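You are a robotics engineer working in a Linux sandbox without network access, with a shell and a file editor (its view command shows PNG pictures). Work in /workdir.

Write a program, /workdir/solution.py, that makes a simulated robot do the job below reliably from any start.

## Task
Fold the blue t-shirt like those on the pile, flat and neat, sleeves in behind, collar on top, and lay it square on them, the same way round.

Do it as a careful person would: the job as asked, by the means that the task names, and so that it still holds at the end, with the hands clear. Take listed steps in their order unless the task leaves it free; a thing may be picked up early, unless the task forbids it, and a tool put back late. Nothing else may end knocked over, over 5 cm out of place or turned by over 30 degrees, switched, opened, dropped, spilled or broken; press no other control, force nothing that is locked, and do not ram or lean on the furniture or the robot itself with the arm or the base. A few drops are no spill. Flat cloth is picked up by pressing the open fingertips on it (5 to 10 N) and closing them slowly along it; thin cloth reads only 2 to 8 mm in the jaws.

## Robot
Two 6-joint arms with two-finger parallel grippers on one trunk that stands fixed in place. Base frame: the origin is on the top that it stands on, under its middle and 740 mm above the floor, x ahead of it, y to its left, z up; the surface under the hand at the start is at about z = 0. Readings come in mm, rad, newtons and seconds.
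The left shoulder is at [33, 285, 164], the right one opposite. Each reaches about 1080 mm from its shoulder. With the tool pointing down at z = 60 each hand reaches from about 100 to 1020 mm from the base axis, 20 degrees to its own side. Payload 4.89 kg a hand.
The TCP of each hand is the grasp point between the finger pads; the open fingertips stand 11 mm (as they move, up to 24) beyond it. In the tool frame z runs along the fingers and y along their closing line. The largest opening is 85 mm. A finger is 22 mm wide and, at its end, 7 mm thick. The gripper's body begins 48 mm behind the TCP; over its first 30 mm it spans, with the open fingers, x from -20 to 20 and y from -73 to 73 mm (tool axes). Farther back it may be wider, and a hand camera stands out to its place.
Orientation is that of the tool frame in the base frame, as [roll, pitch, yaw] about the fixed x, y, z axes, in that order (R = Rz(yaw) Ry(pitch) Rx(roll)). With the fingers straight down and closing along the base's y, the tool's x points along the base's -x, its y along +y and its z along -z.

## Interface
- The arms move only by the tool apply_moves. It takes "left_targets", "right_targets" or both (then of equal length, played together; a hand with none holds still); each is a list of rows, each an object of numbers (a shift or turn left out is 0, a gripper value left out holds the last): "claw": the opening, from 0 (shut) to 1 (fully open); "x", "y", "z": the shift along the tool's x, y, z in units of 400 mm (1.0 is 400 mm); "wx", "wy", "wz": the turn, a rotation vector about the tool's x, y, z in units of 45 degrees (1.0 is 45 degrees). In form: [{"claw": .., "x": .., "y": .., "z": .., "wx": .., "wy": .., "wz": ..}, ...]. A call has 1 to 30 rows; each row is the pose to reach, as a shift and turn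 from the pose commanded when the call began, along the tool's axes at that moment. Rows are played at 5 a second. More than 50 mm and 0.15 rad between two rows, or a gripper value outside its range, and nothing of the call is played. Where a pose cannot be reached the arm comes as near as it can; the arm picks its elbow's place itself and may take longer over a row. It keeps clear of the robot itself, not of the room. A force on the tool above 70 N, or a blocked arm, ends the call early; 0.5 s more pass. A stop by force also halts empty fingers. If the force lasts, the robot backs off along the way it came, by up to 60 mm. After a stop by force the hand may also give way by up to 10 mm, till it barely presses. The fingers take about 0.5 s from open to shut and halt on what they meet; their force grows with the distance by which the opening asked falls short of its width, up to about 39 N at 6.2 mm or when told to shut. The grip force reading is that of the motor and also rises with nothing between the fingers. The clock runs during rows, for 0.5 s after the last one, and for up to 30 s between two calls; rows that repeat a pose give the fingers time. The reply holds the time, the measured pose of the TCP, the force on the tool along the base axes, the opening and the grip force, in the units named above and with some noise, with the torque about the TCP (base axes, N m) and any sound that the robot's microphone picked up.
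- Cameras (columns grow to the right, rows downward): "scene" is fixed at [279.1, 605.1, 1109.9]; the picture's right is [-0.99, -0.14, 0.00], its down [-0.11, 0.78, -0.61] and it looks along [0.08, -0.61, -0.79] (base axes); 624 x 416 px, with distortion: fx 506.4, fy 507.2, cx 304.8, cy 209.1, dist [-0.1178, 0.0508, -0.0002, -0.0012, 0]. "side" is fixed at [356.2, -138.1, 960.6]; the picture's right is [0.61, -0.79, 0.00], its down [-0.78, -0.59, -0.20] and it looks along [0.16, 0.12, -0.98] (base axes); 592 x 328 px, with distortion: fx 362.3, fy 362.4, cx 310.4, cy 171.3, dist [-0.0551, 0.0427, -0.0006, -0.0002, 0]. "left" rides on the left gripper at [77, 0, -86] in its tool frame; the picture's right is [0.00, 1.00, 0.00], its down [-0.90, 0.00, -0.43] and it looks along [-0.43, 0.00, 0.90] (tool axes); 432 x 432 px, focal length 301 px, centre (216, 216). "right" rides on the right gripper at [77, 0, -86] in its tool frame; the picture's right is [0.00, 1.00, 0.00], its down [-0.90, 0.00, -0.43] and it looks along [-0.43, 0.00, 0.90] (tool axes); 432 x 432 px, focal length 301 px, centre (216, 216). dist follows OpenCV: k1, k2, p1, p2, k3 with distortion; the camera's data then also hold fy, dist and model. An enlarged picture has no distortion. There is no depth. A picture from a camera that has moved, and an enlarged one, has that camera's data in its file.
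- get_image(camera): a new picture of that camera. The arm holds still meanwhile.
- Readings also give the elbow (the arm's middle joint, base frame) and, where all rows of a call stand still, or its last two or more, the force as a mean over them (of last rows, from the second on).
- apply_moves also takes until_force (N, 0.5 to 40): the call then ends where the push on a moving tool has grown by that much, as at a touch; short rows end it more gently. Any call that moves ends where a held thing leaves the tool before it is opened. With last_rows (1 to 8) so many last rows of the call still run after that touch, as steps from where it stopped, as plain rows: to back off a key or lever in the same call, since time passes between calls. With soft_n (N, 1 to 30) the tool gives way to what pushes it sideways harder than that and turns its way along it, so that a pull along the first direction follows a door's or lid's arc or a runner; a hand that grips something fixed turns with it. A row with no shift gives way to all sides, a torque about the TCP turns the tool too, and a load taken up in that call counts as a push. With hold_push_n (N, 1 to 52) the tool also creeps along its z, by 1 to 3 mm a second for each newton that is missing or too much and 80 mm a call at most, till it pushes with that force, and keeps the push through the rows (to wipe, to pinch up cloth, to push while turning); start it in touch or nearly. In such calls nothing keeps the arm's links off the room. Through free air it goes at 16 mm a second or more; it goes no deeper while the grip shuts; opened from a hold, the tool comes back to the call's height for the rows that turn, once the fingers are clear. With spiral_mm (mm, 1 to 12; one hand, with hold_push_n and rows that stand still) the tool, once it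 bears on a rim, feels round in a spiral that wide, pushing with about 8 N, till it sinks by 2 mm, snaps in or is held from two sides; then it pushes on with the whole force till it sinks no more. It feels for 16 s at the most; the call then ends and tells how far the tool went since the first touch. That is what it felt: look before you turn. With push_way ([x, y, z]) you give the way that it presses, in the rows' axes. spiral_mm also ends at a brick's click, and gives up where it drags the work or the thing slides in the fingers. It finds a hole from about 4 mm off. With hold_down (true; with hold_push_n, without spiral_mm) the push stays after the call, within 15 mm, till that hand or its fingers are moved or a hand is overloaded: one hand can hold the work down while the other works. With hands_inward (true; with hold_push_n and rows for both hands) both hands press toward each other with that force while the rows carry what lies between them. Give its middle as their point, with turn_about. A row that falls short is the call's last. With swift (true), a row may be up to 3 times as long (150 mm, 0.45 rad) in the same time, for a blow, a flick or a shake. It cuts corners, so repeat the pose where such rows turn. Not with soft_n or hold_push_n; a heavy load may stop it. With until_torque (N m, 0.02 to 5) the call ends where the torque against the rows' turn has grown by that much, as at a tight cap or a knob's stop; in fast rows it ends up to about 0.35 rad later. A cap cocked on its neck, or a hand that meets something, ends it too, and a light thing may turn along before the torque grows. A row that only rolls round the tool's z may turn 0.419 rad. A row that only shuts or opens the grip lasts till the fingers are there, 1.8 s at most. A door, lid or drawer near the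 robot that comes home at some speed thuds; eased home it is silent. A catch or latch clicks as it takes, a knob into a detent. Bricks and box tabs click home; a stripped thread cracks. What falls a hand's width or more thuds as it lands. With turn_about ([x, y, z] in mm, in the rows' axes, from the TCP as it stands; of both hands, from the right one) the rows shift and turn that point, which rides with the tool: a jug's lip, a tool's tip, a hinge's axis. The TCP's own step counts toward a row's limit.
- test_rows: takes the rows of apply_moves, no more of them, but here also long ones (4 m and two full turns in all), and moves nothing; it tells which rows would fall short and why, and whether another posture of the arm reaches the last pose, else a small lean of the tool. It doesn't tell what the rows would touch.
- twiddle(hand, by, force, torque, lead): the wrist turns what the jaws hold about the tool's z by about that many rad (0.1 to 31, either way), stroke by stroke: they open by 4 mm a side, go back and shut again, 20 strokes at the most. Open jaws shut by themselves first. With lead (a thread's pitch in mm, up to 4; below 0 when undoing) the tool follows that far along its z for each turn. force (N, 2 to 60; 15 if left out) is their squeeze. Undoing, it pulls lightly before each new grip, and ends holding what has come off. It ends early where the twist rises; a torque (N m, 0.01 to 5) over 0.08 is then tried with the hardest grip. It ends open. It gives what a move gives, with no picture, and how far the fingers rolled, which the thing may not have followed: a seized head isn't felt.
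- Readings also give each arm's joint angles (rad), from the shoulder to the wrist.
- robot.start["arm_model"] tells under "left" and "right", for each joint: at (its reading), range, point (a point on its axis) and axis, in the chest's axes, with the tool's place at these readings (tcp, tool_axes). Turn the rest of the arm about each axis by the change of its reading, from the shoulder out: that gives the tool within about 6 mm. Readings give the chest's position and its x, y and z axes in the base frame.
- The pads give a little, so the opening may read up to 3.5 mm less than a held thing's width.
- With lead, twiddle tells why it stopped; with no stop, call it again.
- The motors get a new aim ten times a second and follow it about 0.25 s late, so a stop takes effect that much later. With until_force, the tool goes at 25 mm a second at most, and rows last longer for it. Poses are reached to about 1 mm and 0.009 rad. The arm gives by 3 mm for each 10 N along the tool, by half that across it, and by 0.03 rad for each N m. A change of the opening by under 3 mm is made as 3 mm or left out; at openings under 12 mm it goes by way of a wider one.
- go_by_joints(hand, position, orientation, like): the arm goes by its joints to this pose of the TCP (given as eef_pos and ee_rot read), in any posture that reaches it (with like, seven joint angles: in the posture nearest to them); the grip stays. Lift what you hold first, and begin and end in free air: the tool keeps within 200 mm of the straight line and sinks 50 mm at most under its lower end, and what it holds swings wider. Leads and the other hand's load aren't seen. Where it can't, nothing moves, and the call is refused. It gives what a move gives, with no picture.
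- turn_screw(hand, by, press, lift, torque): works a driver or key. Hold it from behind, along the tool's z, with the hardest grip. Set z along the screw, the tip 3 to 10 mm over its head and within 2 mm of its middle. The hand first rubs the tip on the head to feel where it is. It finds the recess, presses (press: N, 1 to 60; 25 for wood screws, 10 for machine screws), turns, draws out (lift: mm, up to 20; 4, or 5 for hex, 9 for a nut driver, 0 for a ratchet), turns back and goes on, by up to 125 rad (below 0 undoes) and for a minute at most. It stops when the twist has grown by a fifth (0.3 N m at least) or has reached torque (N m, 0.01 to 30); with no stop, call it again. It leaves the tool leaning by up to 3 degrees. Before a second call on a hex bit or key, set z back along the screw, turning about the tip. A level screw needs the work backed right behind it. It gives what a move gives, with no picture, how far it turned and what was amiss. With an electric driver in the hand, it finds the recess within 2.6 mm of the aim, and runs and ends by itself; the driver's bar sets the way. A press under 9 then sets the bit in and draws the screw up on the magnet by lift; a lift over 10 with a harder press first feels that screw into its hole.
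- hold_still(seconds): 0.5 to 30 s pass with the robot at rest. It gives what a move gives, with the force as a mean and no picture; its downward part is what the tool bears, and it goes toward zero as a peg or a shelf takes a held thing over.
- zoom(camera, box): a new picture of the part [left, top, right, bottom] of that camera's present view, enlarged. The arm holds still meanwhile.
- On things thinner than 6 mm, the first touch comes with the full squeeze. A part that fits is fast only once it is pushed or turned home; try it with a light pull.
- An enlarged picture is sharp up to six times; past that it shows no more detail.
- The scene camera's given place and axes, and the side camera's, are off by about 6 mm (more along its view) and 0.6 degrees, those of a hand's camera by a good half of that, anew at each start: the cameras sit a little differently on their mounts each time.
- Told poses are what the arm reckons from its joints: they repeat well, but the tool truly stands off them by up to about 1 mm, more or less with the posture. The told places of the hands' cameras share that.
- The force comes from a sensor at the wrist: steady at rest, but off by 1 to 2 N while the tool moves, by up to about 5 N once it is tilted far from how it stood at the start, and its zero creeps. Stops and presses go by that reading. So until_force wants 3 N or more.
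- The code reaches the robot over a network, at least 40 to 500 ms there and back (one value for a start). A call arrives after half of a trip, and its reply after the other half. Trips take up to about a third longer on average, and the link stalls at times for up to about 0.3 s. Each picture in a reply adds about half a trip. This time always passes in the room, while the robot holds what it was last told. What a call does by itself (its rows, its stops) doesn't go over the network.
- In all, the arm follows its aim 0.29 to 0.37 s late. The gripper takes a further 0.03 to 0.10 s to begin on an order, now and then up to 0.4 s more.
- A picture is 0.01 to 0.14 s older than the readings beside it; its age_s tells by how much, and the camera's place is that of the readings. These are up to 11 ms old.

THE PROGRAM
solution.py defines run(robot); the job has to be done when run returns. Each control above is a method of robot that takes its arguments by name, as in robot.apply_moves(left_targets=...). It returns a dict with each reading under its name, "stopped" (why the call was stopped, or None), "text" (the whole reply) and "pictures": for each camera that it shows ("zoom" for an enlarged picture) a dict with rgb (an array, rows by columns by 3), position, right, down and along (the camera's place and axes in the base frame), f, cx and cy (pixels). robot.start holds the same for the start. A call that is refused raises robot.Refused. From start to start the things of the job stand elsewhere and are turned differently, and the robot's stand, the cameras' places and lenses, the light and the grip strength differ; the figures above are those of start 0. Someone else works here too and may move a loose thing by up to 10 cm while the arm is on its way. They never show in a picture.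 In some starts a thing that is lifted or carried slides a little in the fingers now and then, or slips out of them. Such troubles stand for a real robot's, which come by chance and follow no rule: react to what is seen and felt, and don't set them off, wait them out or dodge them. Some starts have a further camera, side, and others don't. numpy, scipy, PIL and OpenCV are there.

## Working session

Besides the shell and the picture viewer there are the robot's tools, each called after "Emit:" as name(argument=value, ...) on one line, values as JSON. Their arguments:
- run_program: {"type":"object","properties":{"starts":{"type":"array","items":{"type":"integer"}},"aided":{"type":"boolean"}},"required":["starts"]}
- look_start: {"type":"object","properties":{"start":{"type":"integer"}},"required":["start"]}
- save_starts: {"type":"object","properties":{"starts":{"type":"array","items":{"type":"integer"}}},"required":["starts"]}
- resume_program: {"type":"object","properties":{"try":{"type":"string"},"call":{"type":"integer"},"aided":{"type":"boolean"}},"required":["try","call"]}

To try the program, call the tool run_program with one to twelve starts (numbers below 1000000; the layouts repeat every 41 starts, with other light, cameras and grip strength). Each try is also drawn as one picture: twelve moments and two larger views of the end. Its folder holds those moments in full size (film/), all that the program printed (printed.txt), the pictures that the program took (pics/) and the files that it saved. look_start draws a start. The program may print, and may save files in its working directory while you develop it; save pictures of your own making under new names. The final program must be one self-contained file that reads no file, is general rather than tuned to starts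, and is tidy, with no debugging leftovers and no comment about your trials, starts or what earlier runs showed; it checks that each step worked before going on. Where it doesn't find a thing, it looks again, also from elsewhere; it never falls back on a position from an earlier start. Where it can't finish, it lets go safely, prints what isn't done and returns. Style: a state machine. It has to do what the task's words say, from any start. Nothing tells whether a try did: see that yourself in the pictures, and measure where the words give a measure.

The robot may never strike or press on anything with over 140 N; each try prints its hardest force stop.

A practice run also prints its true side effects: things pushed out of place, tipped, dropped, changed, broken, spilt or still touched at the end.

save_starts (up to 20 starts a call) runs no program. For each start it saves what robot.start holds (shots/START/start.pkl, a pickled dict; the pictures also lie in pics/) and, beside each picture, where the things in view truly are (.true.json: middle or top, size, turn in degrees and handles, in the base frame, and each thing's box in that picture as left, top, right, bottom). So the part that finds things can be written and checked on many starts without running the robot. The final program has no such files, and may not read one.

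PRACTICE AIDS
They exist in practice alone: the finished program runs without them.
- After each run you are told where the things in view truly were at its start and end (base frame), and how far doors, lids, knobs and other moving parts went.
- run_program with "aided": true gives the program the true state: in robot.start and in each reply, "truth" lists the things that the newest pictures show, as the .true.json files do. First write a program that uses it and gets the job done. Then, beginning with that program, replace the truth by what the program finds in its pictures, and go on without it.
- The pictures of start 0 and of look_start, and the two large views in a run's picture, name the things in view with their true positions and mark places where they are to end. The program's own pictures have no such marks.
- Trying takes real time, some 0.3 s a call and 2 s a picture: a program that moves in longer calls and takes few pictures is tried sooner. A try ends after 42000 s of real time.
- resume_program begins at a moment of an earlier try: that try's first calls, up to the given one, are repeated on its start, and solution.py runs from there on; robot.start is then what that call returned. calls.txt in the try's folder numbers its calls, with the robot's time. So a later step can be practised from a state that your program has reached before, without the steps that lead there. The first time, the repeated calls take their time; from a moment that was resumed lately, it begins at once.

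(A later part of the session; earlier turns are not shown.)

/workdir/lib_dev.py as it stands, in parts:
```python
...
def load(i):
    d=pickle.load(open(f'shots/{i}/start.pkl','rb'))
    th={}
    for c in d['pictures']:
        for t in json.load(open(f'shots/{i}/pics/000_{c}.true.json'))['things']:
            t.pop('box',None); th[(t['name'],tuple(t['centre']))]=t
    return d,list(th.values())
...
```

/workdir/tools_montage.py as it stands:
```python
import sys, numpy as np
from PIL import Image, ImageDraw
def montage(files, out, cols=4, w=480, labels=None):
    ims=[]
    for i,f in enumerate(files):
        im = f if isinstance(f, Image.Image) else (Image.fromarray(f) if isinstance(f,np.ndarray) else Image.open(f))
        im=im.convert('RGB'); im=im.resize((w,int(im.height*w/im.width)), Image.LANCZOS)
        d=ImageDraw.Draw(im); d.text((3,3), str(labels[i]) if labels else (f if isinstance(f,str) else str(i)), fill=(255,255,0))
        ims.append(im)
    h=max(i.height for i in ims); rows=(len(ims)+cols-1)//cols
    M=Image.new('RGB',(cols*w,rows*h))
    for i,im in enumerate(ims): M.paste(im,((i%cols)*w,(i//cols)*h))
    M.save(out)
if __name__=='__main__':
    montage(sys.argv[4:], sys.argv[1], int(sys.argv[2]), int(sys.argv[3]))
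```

View /workdir/tmp/m1.png

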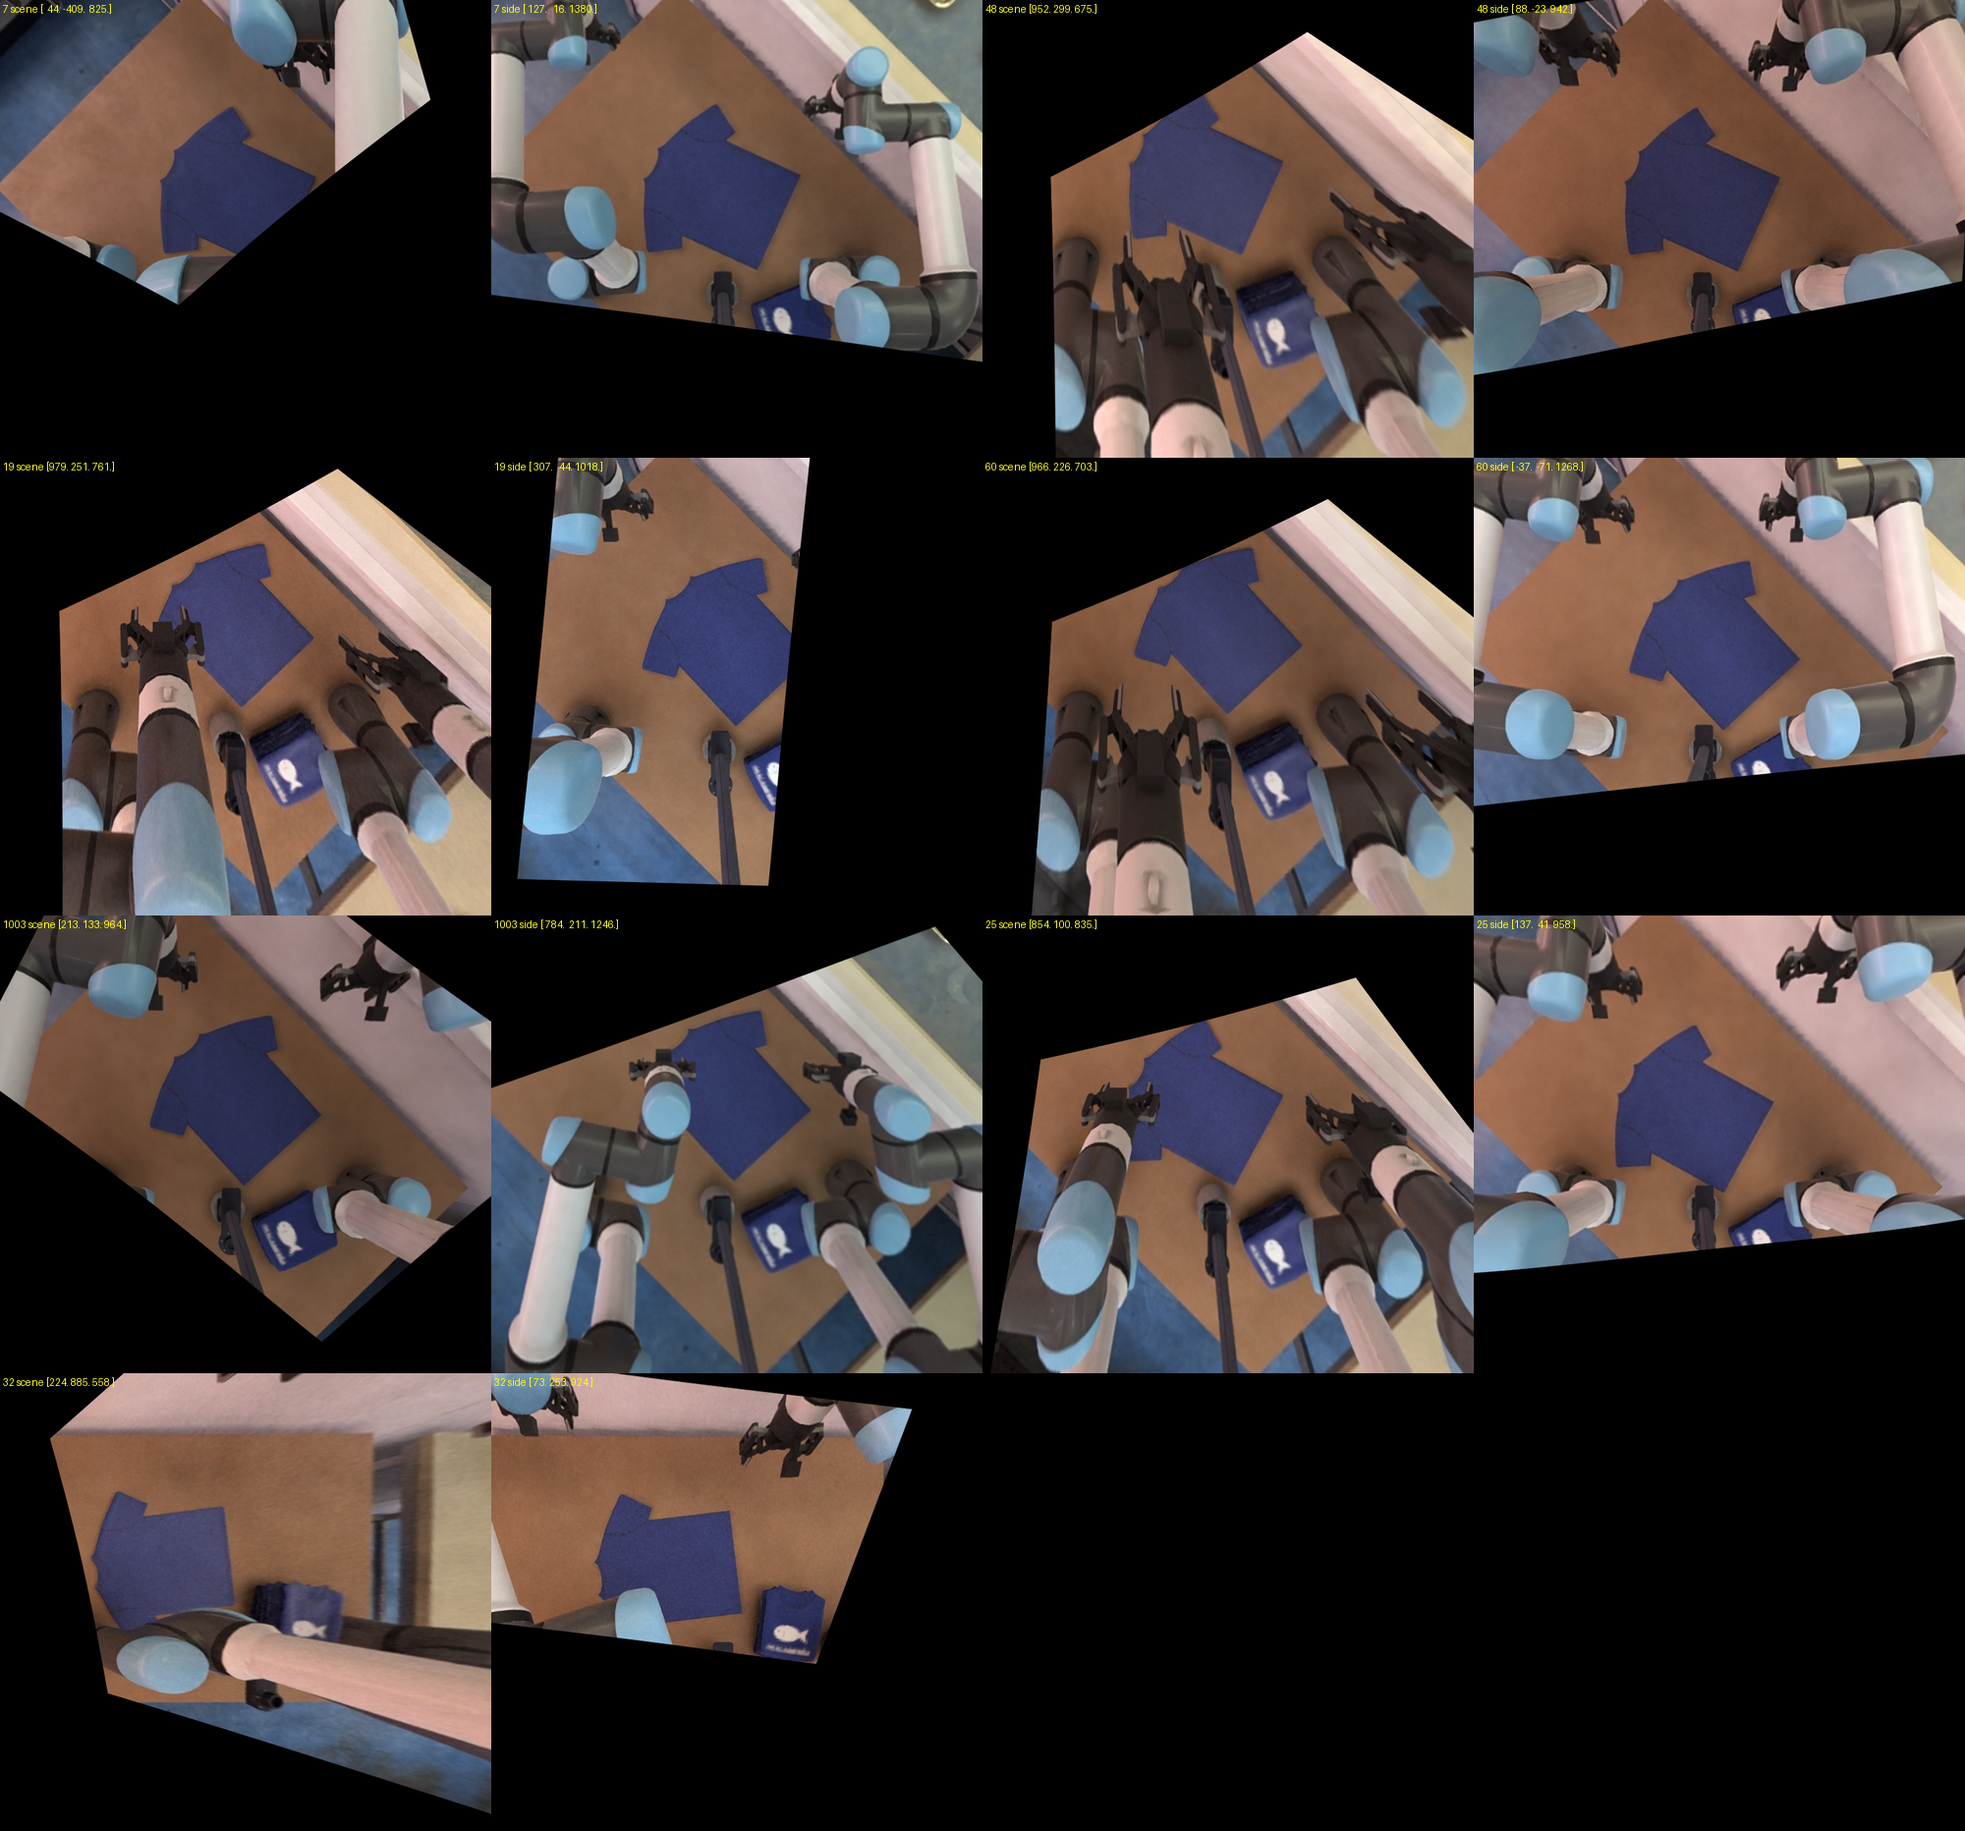

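Emit:
look_start(start=19)

```text
t: 0.0
left_eef_pos: [612.8, 226.7, 300.9]
left_ee_rot: [-3.141, -0.002, 3.141]
left_ft_force: [0.0, 0.0, 0.0]
left_ft_torque: [0.0, 0.0, 0.0]
left_opening: 85.0
left_grip_force: 0.1
left_joint angles: [0.105, 0.19, 0.0, 1.478, 1.667, 1.571, 0.105]
left_elbow: [139.0, 405.0, 581.2]
right_eef_pos: [512.9, -226.9, 258.8]
right_ee_rot: [3.141, 0.0, 3.141]
right_ft_force: [0.0, 0.0, 0.0]
right_ft_torque: [0.0, 0.0, 0.0]
right_opening: 85.0
right_grip_force: 0.1
right_joint angles: [0.127, -0.019, 0.0, 1.817, 1.796, 1.571, 0.127]
right_elbow: [50.9, -414.0, 589.1]
chest position: [-0.3, 0.1, 163.9]
chest axes: [[1.0, 0.0, 0.0], [0.0, 1.0, 0.0], [0.0, 0.0, 1.0]]
pictures: runs/004_start19/pics/000_scene.png, runs/004_start19/pics/000_right.png, runs/004_start19/pics/000_left.png, runs/004_start19/pics/000_side.png
```

```bash
cd /workdir; python3 tools_montage.py tmp/m1.png 2 900 runs/004_start19/pics/000_scene.png runs/004_start19/pics/000_side.png shots/1003/pics/000_scene.png shots/1003/pics/000_side.png shots/25/pics/000_scene.png shots/48/pics/000_scene.png; python3 - <<'E'
from lib_dev import *
for i in [7,19,25,32,0,11]:
    d,th=load(i)
    print(i,{h:(d['arm_model'][h]['point'][0]) for h in ('left','right')})
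E
```

```text
7 {'left': [60.0, 420.0, 0.0], 'right': [60.0, -420.0, 0.0]}
19 {'left': [60.0, 420.0, 0.0], 'right': [60.0, -420.0, 0.0]}
25 {'left': [60.0, 420.0, 0.0], 'right': [60.0, -420.0, 0.0]}
32 {'left': [60.0, 420.0, 0.0], 'right': [60.0, -420.0, 0.0]}
0 {'left': [60.0, 420.0, 0.0], 'right': [60.0, -420.0, 0.0]}
11 {'left': [60.0, 420.0, 0.0], 'right': [60.0, -420.0, 0.0]}
```

View /workdir/tmp/m1.png

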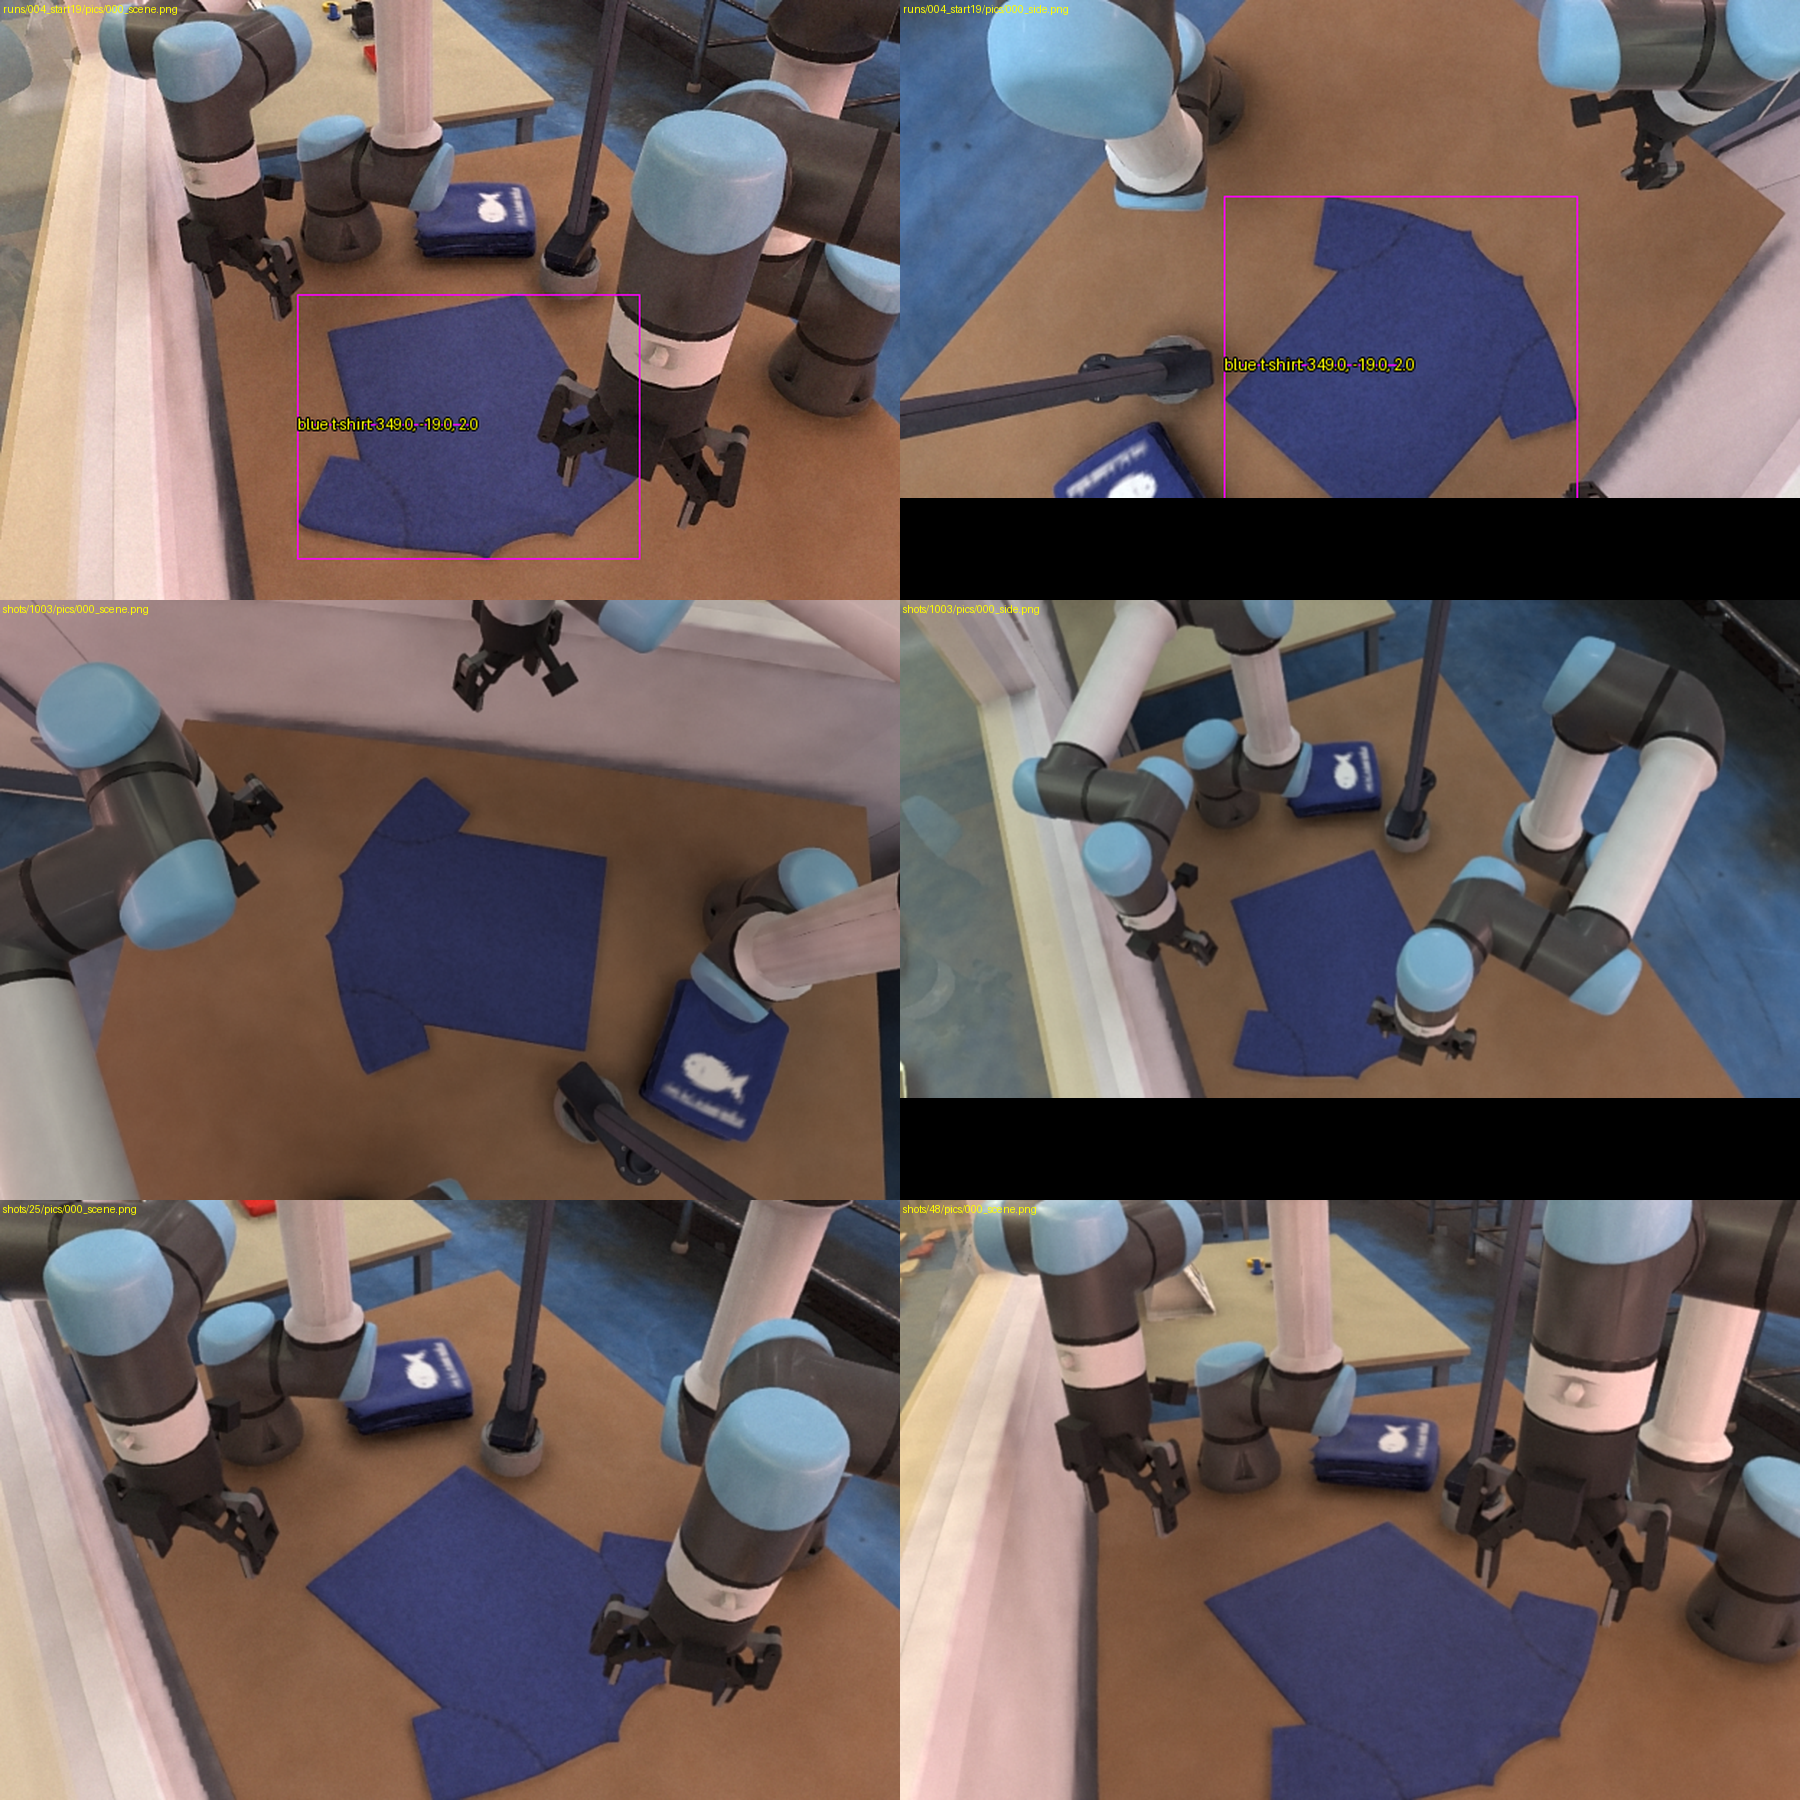

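```bash
mkdir -p /workdir/exp; cd /workdir; cat > exp/base.py <<'E'
import math, time
import numpy as np
import cv2
from scipy.spatial.transform import Rotation as Rot, Slerp

HANDS = ("left", "right")
UP = np.array([0., 0., 1.])

def unit(v):
    v = np.asarray(v, float); return v / np.linalg.norm(v)
def dirn(deg):
    return np.array([math.cos(math.radians(deg)), math.sin(math.radians(deg)), 0.])
def down(yaw=0., lean=None, by=0.):
    """Tool pointing down, turned by yaw (deg); its body leaning toward `lean` by `by` deg."""
    R = Rot.from_euler("z", yaw, degrees=True) * Rot.from_matrix(np.diag([-1., 1., -1.]))
    if lean is not None and by:
        R = Rot.from_rotvec(unit(np.cross(UP, lean)) * math.radians(by)) * R
    return R

class Bot:
    def __init__(s, robot):
        s.r = robot; s.last = robot.start; s.n = 0
        s.claw = {h: None for h in HANDS}
    def pos(s, h): return np.array(s.last[h + "_eef_pos"], float)
    def rot(s, h): return Rot.from_euler("xyz", s.last[h + "_ee_rot"])
    def took(s, rep, tag=""):
        s.last = rep; s.n += 1
        print(f"[{s.n}] {tag} t={rep['t']} wall={time.time()-T0:.0f} stop={rep['stopped']} pics={list(rep.get('pictures',{}))}")
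        for h in HANDS:
            print("    ", h, rep[h+"_eef_pos"], "F", rep[h+"_ft_force"], "open", rep[h+"_opening"], rep[h+"_grip_force"], "q", rep[h+"_joint angles"])
        if rep.get("truth"):
            tr = rep["truth"]; tr = tr["things"] if isinstance(tr, dict) and "things" in tr else tr
            for t in tr:
                if isinstance(t, dict) and t.get("name") == "blue t-shirt": print("     truth", t)
        return rep
    def rows(s, h, poses):
        p0, R0 = s.pos(h), s.rot(h); out = []
        for p, R, c in poses:
            d = R0.inv().apply(p - p0) / 400; w = (R0.inv() * R).as_rotvec() / (math.pi / 4)
            row = dict(x=d[0], y=d[1], z=d[2], wx=w[0], wy=w[1], wz=w[2])
            if c is not None: row["claw"] = min(1., max(0., c / 85.))
            out.append({k: float(v) for k, v in row.items()})
        return out
    def play(s, plan, tag="", **kw):
        n = len(next(iter(plan.values())))
        k = math.ceil(n / 30); size = math.ceil(n / k)
        for i in range(0, n, size):
            rep = s.took(s.r.apply_moves(**{h + "_targets": s.rows(h, p[i:i + size]) for h, p in plan.items()}, **kw), tag)
            if rep["stopped"]: break
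        return rep
    def path(s, ways, step=40., turn=0.13, hold=0):
        """ways: {hand: [(p, R, claw), ...]} of equal length -> dense rows"""
        plan = {h: [] for h in ways}; cur = {h: (s.pos(h), s.rot(h)) for h in ways}
        for i in range(len(next(iter(ways.values())))):
            n = 1
            tgt = {}
            for h in ways:
                p, R, c = ways[h][i]
                p = cur[h][0] if p is None else np.array(p, float); R = cur[h][1] if R is None else R
                tgt[h] = (p, R, c)
                n = max(n, math.ceil(np.linalg.norm(p - cur[h][0]) / step), math.ceil((cur[h][1].inv() * R).magnitude() / turn))
            for h in ways:
                p, R, c = tgt[h]; w = (cur[h][1].inv() * R).as_rotvec()
                for k in range(1, n + 1):
                    plan[h].append((cur[h][0] + (p - cur[h][0]) * k / n, cur[h][1] * Rot.from_rotvec(w * k / n), c))
                cur[h] = (p, R)
        for h in ways: plan[h] += [plan[h][-1]] * hold
        return plan
    def go(s, ways, tag="", step=40., hold=0, **kw):
        ways = {h: (w if isinstance(w, list) else [w]) for h, w in ways.items()}
        return s.play(s.path(ways, step, hold=hold), tag, **kw)
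    def look(s, cam):
        rep = s.r.get_image(camera=cam); s.n += 1
        print(f"[{s.n}] image {cam} wall={time.time()-T0:.0f}")
        return rep["pictures"][cam]
T0 = time.time()
E
cat > exp/e1.py <<'E'
def run(robot):
    b = Bot(robot)
    print(robot.start.get("truth"))
    X = np.array([1., 0, 0])
    rep = b.go({"left": ([420, 60, 430], down(0, X, 25), None), "right": ([340, -409, 230], down(0, X, 25), None)}, "view")
    print(rep["text"]); print(rep.keys())
    b.look("left"); b.look("right")
    # pinch the far hem corner
    b.go({"left": ([480, 100, 120], down(-90, np.array([0, 1., 0]), 30), None), "right": ([575, -185, 40], down(0), 40)}, "over")
    rep = b.go({"right": ([575, -185, 0], down(0), 40)}, "touch", step=5, until_force=5)
    print(rep["text"])
    p, R = b.pos("right"), b.rot("right")
    rep = b.play({"right": [(p, R, c) for c in [40, 40, 36, 32, 28, 24, 20, 16, 12, 8, 4, 0, 0, 0]]}, "pinch", hold_push_n=7)
    print(rep["text"])
    b.look("left"); b.look("right")
    b.go({"right": ([555, -185, 80], down(0), None)}, "lift", step=15)
    b.look("left"); b.look("right"); b.look("side")
E
cat exp/base.py exp/e1.py > solution.py
```

```text
(no output)
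```

Emit:
run_program(starts=[0], aided=true)

```text
start 0: the program ran to its end; ended at 19 s after 12 calls; force stops 0; side effects: gift tee is still touched; picture: runs/005_start0/film.png
truly, at the start (base frame, mm): blue t-shirt middle [446.0, 24.0, 2.0], its own corners (two of the hem, then the upper outer ends) [[603.0, -214.0, 2.0], [270.0, -200.0, 2.0], [199.0, 149.0, 3.0], [703.0, 128.0, 3.0]], the middle of its top edge [455.0, 227.0, 2.0], 100% lying open; folded blue t-shirt middle [324.0, -409.0, 52.0], turned -92.0 degrees; folded blue t-shirt middle [330.0, -404.0, 31.0], turned -90.0 degrees
truly, at the end (base frame, mm): blue t-shirt middle [451.0, 7.0, 6.0], its own corners (two of the hem, then the upper outer ends) [[584.0, -194.0, 51.0], [274.0, -211.0, 2.0], [212.0, 143.0, 2.0], [710.0, 89.0, 2.0]], the middle of its top edge [471.0, 208.0, 2.0], 100% lying open; folded blue t-shirt middle [330.0, -404.0, 31.0], turned -90.0 degrees; folded blue t-shirt middle [324.0, -409.0, 52.0], turned -92.0 degrees; folded blue t-shirt middle [324.0, -412.0, 10.0], turned -93.0 degrees
_elbow: [234.0, -379.0, 549.9]
right joints allow a turn about the tool's z of: [2.793, -3.142]
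chest position: [0.1, 0.1, 164.1]
chest axes: [[1.0, 0.0, 0.0], [0.0, 1.0, 0.0], [0.0, 0.0, 1.0]]
stopped in row 5 (right hand): the force on the tool changed by as much as was asked; the commanded pose now lies on the row's line, as far along as the tool got
[6] pinch t=15.4 wall=61 stop=None pics=[]
     left [479.2, 100.0, 120.2] F [0.6, 0.1, 0.1] open 85.0 0.2 q [0.15, 0.129, 0.0, 2.18, 2.396, 1.054, -1.393]
     right [574.4, -184.9, 26.6] F [0.0, -0.2, 7.0] open 3.1 38.9 q [0.192, 0.429, 0.0, 1.943, 2.372, 1.574, 0.19]
     truth {'name': 'blue t-shirt', 'centre': [454.0, 10.0, 2.0], 'corners': [[605.0, -192.0, 1.0], [640.0, 156.0, 1.0], [202.0, 132.0, 3.0], [276.0, -211.0, 2.0]], 'top_z': 18.0, 'own_corners': [[605.0, -192.0, 1.0], [276.0, -211.0, 2.0], [210.0, 142.0, 2.0], [713.0, 105.0, 2.0]], 'lies_open': 1.0, 'neck': [468.0, 211.0, 2.0]}
t: 15.4
left_eef_pos: [479.2, 100.0, 120.2]
left_ee_rot: [-3.138, 0.523, 1.578]
left_ft_force: [0.6, 0.1, 0.1]
left_mean force: [0.81, 0.02, 0.01]
left_ft_torque: [0.01, 0.04, -0.03]
left_opening: 85.0
left_grip_force: 0.2
left_joint angles: [0.15, 0.129, 0.0, 2.18, 2.396, 1.054, -1.393]
left_elbow: [113.1, 404.9, 584.8]
right_eef_pos: [574.4, -184.9, 26.6]
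right_ee_rot: [-3.138, 0.0, -3.14]
right_ft_force: [0.0, -0.2, 7.0]
right_mean force: [-0.29, -0.49, 7.05]
right_ft_torque: [0.02, -0.06, -0.02]
right_opening: 3.1
right_grip_force: 38.9
right_joint angles: [0.192, 0.429, 0.0, 1.943, 2.372, 1.574, 0.19]
right_elbow: [233.1, -378.9, 550.0]
right joints allow a turn about the tool's z of: [2.793, -3.142]
chest position: [0.1, 0.1, 164.1]
chest axes: [[1.0, 0.0, 0.0001], [0.0, 1.0, 0.0], [-0.0001, 0.0, 1.0]]
[7] image left wall=64
[8] image right wall=68
[9] lift t=17.9 wall=85 stop=None pics=[]
     left [479.2, 100.0, 120.1] F [0.7, 0.0, -0.1] open 85.0 0.0 q [0.15, 0.131, 0.0, 2.18, 2.395, 1.054, -1.393]
     right [554.6, -185.5, 77.6] F [-0.1, -0.3, 0.0] open 3.1 39.3 q [0.194, 0.307, 0.0, 1.953, 2.258, 1.566, 0.192]
     truth {'name': 'blue t-shirt', 'centre': [451.0, 7.0, 6.0], 'corners': [[584.0, -194.0, 52.0], [620.0, 159.0, 2.0], [204.0, 133.0, 3.0], [274.0, -211.0, 2.0]], 'top_z': 66.0, 'own_corners': [[584.0, -194.0, 52.0], [274.0, -211.0, 2.0], [212.0, 143.0, 2.0], [710.0, 89.0, 2.0]], 'lies_open': 1.0, 'neck': [471.0, 208.0, 2.0]}
[10] image left wall=88
[11] image right wall=92
[12] image side wall=97
```

```bash
cd /workdir; ls runs/005_start0 runs/005_start0/*/; cat runs/005_start0/calls.txt | cut -c1-200; head -c 6000 runs/005_start0/printed.txt; python3 tools_montage.py tmp/m1.png 4 480 runs/005_start0/pics/*.png
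```

```text
runs/005_start0:
calls.txt
film
film.png
pics
printed.txt
solution.py

runs/005_start0/film/:
00_0s.png
01_0s.png
02_8s.png
03_8s.png
04_8s.png
05_8s.png
06_15s.png
07_15s.png
08_15s.png
09_15s.png
10_19s.png
11_19s.png

runs/005_start0/pics/:
000_left.json
000_left.png
000_right.json
000_right.png
000_scene.json
000_scene.png
000_side.json
000_side.png
002_left.json
002_left.png
003_right.json
003_right.png
009_left.json
009_left.png
010_right.json
010_right.png
012_left.json
012_left.png
013_right.json
013_right.png
014_side.json
014_side.png
1 3.5 s apply_moves
2 3.8 s get_image
3 4.2 s get_image
4 8.0 s apply_moves
5 9.8 s apply_moves
6 15.4 s apply_moves
7 15.6 s get_image
8 16.0 s get_image
9 17.9 s apply_moves
10 18.1 s get_image
11 18.5 s get_image
12 18.9 s get_image
[{'name': 'blue t-shirt', 'centre': [446.0, 24.0, 2.0], 'corners': [[703.0, 128.0, 3.0], [199.0, 149.0, 3.0], [270.0, -200.0, 2.0], [603.0, -214.0, 2.0]], 'top_z': 8.0, 'own_corners': [[603.0, -214.0, 2.0], [270.0, -200.0, 2.0], [199.0, 149.0, 3.0], [703.0, 128.0, 3.0]], 'lies_open': 1.0, 'neck': [455.0, 227.0, 2.0]}, {'name': 'folded blue t-shirt', 'centre': [324.0, -409.0, 52.0], 'size': [189.0, 229.0, 21.0], 'yaw': -92.0, 'tilt': 0, 'foot_top_z': [42.0, 62.0]}, {'name': 'folded blue t-shirt', 'centre': [330.0, -404.0, 31.0], 'size': [189.0, 229.0, 21.0], 'yaw': -90.0, 'tilt': 0, 'foot_top_z': [18.0, 43.0]}]
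[1] view t=3.5 wall=2 stop=None pics=[]
     left [420.2, 58.7, 429.6] F [1.5, -0.9, -2.1] open 85.0 0.1 q [0.435, 0.248, 0.0, 1.033, 0.88, 1.396, 0.398]
     right [339.8, -408.5, 230.1] F [0.7, -0.1, -0.2] open 85.0 0.1 q [-0.33, -0.281, 0.0, 2.063, 1.37, 1.705, -0.298]
     truth {'name': 'blue t-shirt', 'centre': [446.0, 24.0, 2.0], 'corners': [[703.0, 128.0, 3.0], [199.0, 149.0, 3.0], [270.0, -200.0, 2.0], [603.0, -214.0, 2.0]], 'top_z': 8.0, 'own_corners': [[603.0, -214.0, 2.0], [270.0, -200.0, 2.0], [199.0, 149.0, 3.0], [703.0, 128.0, 3.0]], 'lies_open': 1.0, 'neck': [455.0, 227.0, 2.0]}
t: 3.5
left_eef_pos: [420.2, 58.7, 429.6]
left_ee_rot: [3.138, -0.434, 3.14]
left_ft_force: [1.5, -0.9, -2.1]
left_ft_torque: [0.15, 0.3, -0.09]
left_opening: 85.0
left_grip_force: 0.1
left_joint angles: [0.435, 0.248, 0.0, 1.033, 0.88, 1.396, 0.398]
left_elbow: [151.0, 369.9, 576.0]
right_eef_pos: [339.8, -408.5, 230.1]
right_ee_rot: [3.14, -0.433, 3.138]
right_ft_force: [0.7, -0.1, -0.2]
right_ft_torque: [0.01, 0.1, 0.05]
right_opening: 85.0
right_grip_force: 0.1
right_joint angles: [-0.33, -0.281, 0.0, 2.063, 1.37, 1.705, -0.298]
right_elbow: [-48.9, -375.0, 572.0]
left joints allow a turn about the tool's z of: [3.316, -2.618]
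right joints allow a turn about the tool's z of: [3.316, -2.618]
chest position: [0.1, 0.1, 164.1]
chest axes: [[1.0, 0.0, 0.0], [0.0, 1.0, 0.0], [0.0, 0.0, 1.0]]
dict_keys(['stopped', 'text', 't', 'left_eef_pos', 'left_ee_rot', 'left_ft_force', 'left_ft_torque', 'left_opening', 'left_grip_force', 'left_joint angles', 'left_elbow', 'right_eef_pos', 'right_ee_rot', 'right_ft_force', 'right_ft_torque', 'right_opening', 'right_grip_force', 'right_joint angles', 'right_elbow', "left joints allow a turn about the tool's z of", "right joints allow a turn about the tool's z of", 'chest position', 'chest axes', 'truth', 'pictures'])
[2] image left wall=3
[3] image right wall=3
[4] over t=8.0 wall=6 stop=None pics=[]
     left [479.2, 100.3, 119.8] F [1.0, 0.1, -0.1] open 85.0 0.0 q [0.15, 0.131, 0.0, 2.18, 2.396, 1.052, -1.395]
     right [573.7, -184.6, 38.9] F [-0.6, -0.3, 0.1] open 40.9 0.1 q [0.192, 0.408, 0.0, 1.932, 2.335, 1.574, 0.185]
     truth {'name': 'blue t-shirt', 'centre': [446.0, 24.0, 2.0], 'corners': [[703.0, 128.0, 3.0], [199.0, 149.0, 3.0], [270.0, -200.0, 2.0], [603.0, -214.0, 2.0]], 'top_z': 8.0, 'own_corners': [[603.0, -214.0, 2.0], [270.0, -200.0, 2.0], [199.0, 149.0, 3.0], [703.0, 128.0, 3.0]], 'lies_open': 1.0, 'neck': [455.0, 227.0, 2.0]}
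[5] touch t=9.8 wall=13 stop=stopped in row 5 (right hand): the force on the tool changed by as much as was asked; the commanded pose now lies on the row's line, as far along as the tool got pics=[]
     left [479.2, 100.0, 120.2] F [0.7, 0.0, 0.1] open 85.0 0.2 q [0.15, 0.129, 0.0, 2.18, 2.396, 1.054, -1.393]
     right [574.7, -184.4, 25.4] F [-0.6, -0.1, 2.4] open 40.9 0.7 q [0.192, 0.433, 0.0, 1.941, 2.37, 1.574, 0.185]
     truth {'name': 'blue t-shirt', 'centre': [446.0, 24.0, 2.0], 'corners': [[703.0, 128.0, 3.0], [199.0, 149.0, 3.0], [271.0, -201.0, 2.0], [604.0, -214.0, 2.0]], 'top_z': 7.0, 'own_corners': [[604.0, -214.0, 2.0], [271.0, -201.0, 2.0], [199.0, 149.0, 3.0], [703.0, 128.0, 3.0]], 'lies_open': 1.0, 'neck': [455.0, 227.0, 2.0]}
t: 9.8
left_eef_pos: [479.2, 100.0, 120.2]
left_ee_rot: [-3.138, 0.523, 1.578]
left_ft_force: [0.7, 0.0, 0.1]
left_ft_torque: [0.02, 0.06, -0.04]
left_opening: 85.0
left_grip_force: 0.2
left_joint angles: [0.15, 0.129, 0.0, 2.18, 2.396, 1.054, -1.393]
left_elbow: [113.1, 404.9, 584.8]
right_eef_pos: [574.7, -184.4, 25.4]
right_ee_rot: [-3.138, -0.002, -3.136]
right_ft_force: [-0.6, -0.1, 2.4]
right_ft_torque: [-0.02, -0.01, 0.01]
right_opening: 40.9
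right_grip_force: 0.7
right_joint angles: [0.192, 0.433, 0.0, 1.941, 2.37, 1.574, 0.185]
right_elbow: [234.0, -379.0, 549.9]
right joints allow a turn about the tool's z of: [2.793, -3.142]
chest position: [0.1, 0.1, 164.1]
chest axes: [[1.0, 0.0, 0.0], [0.0, 1.0, 0.0], [0.0, 0.0, 1.0]]
stopped in row 5 (right hand): the force on the tool changed by as much as was asked; the commanded pose now lies on the row's line, as far along as the tool got
[6] pinch t=15.4 wall=61 stop=None pics=[]
     left [479.2, 100.0, 120.2] F [0.6, 0.1, 0.1] open 85.0 0.2 q [0.15, 0.129, 0.0, 2.18, 2.396, 1.054, -1.393]
     right [574.4, -184.9, 26.6] F [0.0, -0.2, 7.0] open 3.1 38.9 q [0.192, 0.429, 0.0, 1.943, 2.372, 1.574, 0.19]
     truth {'name': 'blue t-shirt', 'centre': [454.0, 10.0, 2.0], 'corners': [[605.0, -192.0, 1.0], [640.0, 156.0, 1.0], [202.0, 132.0, 3.0], [276.0, -211.0, 2.0]], 'top_z': 18.0, 'own_corners': [[605.0, -192.0, 1.0], [276.0, -211.0, 2.0], [210.0, 142.0, 2.0], [713.0, 105.0, 2.0]], 'lies_open': 1.0, 'neck': [468.0, 211.0, 2.0]}
t: 15.4
left_eef_pos: [479.2, 100.0, 120.2]
left_ee_rot: [-3.138, 0.523, 1.578]
left_ft_force: [0.6, 0.1, 0.1]
left_mean force: [0.81, 0.02, 0.01]
left_ft_torque: [0.01, 0.04, -0.03]
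left_opening: 85.0
left_grip_force: 0.2
left_joint angles: [0.15, 0.129, 0.0, 2.18, 2.396, 1.054, -1.393]
left_elbow: [113.1, 404.9, 584.8]
right_eef_pos: [574.4, -184.9, 26.6]
right_ee_rot: [-3.138, 0.0, -3.14]
right_ft_force: [0.0, -0.2, 7.0]
right_mean force: [-0.29, -0.49, 7.05]
right_ft_torque: [0.02, -0.06, -0.02]
right_opening: 3.1
right_grip_force: 38.9
right_joint angles: [0.192, 0.429, 0.0, 1.943, 2.372, 
```

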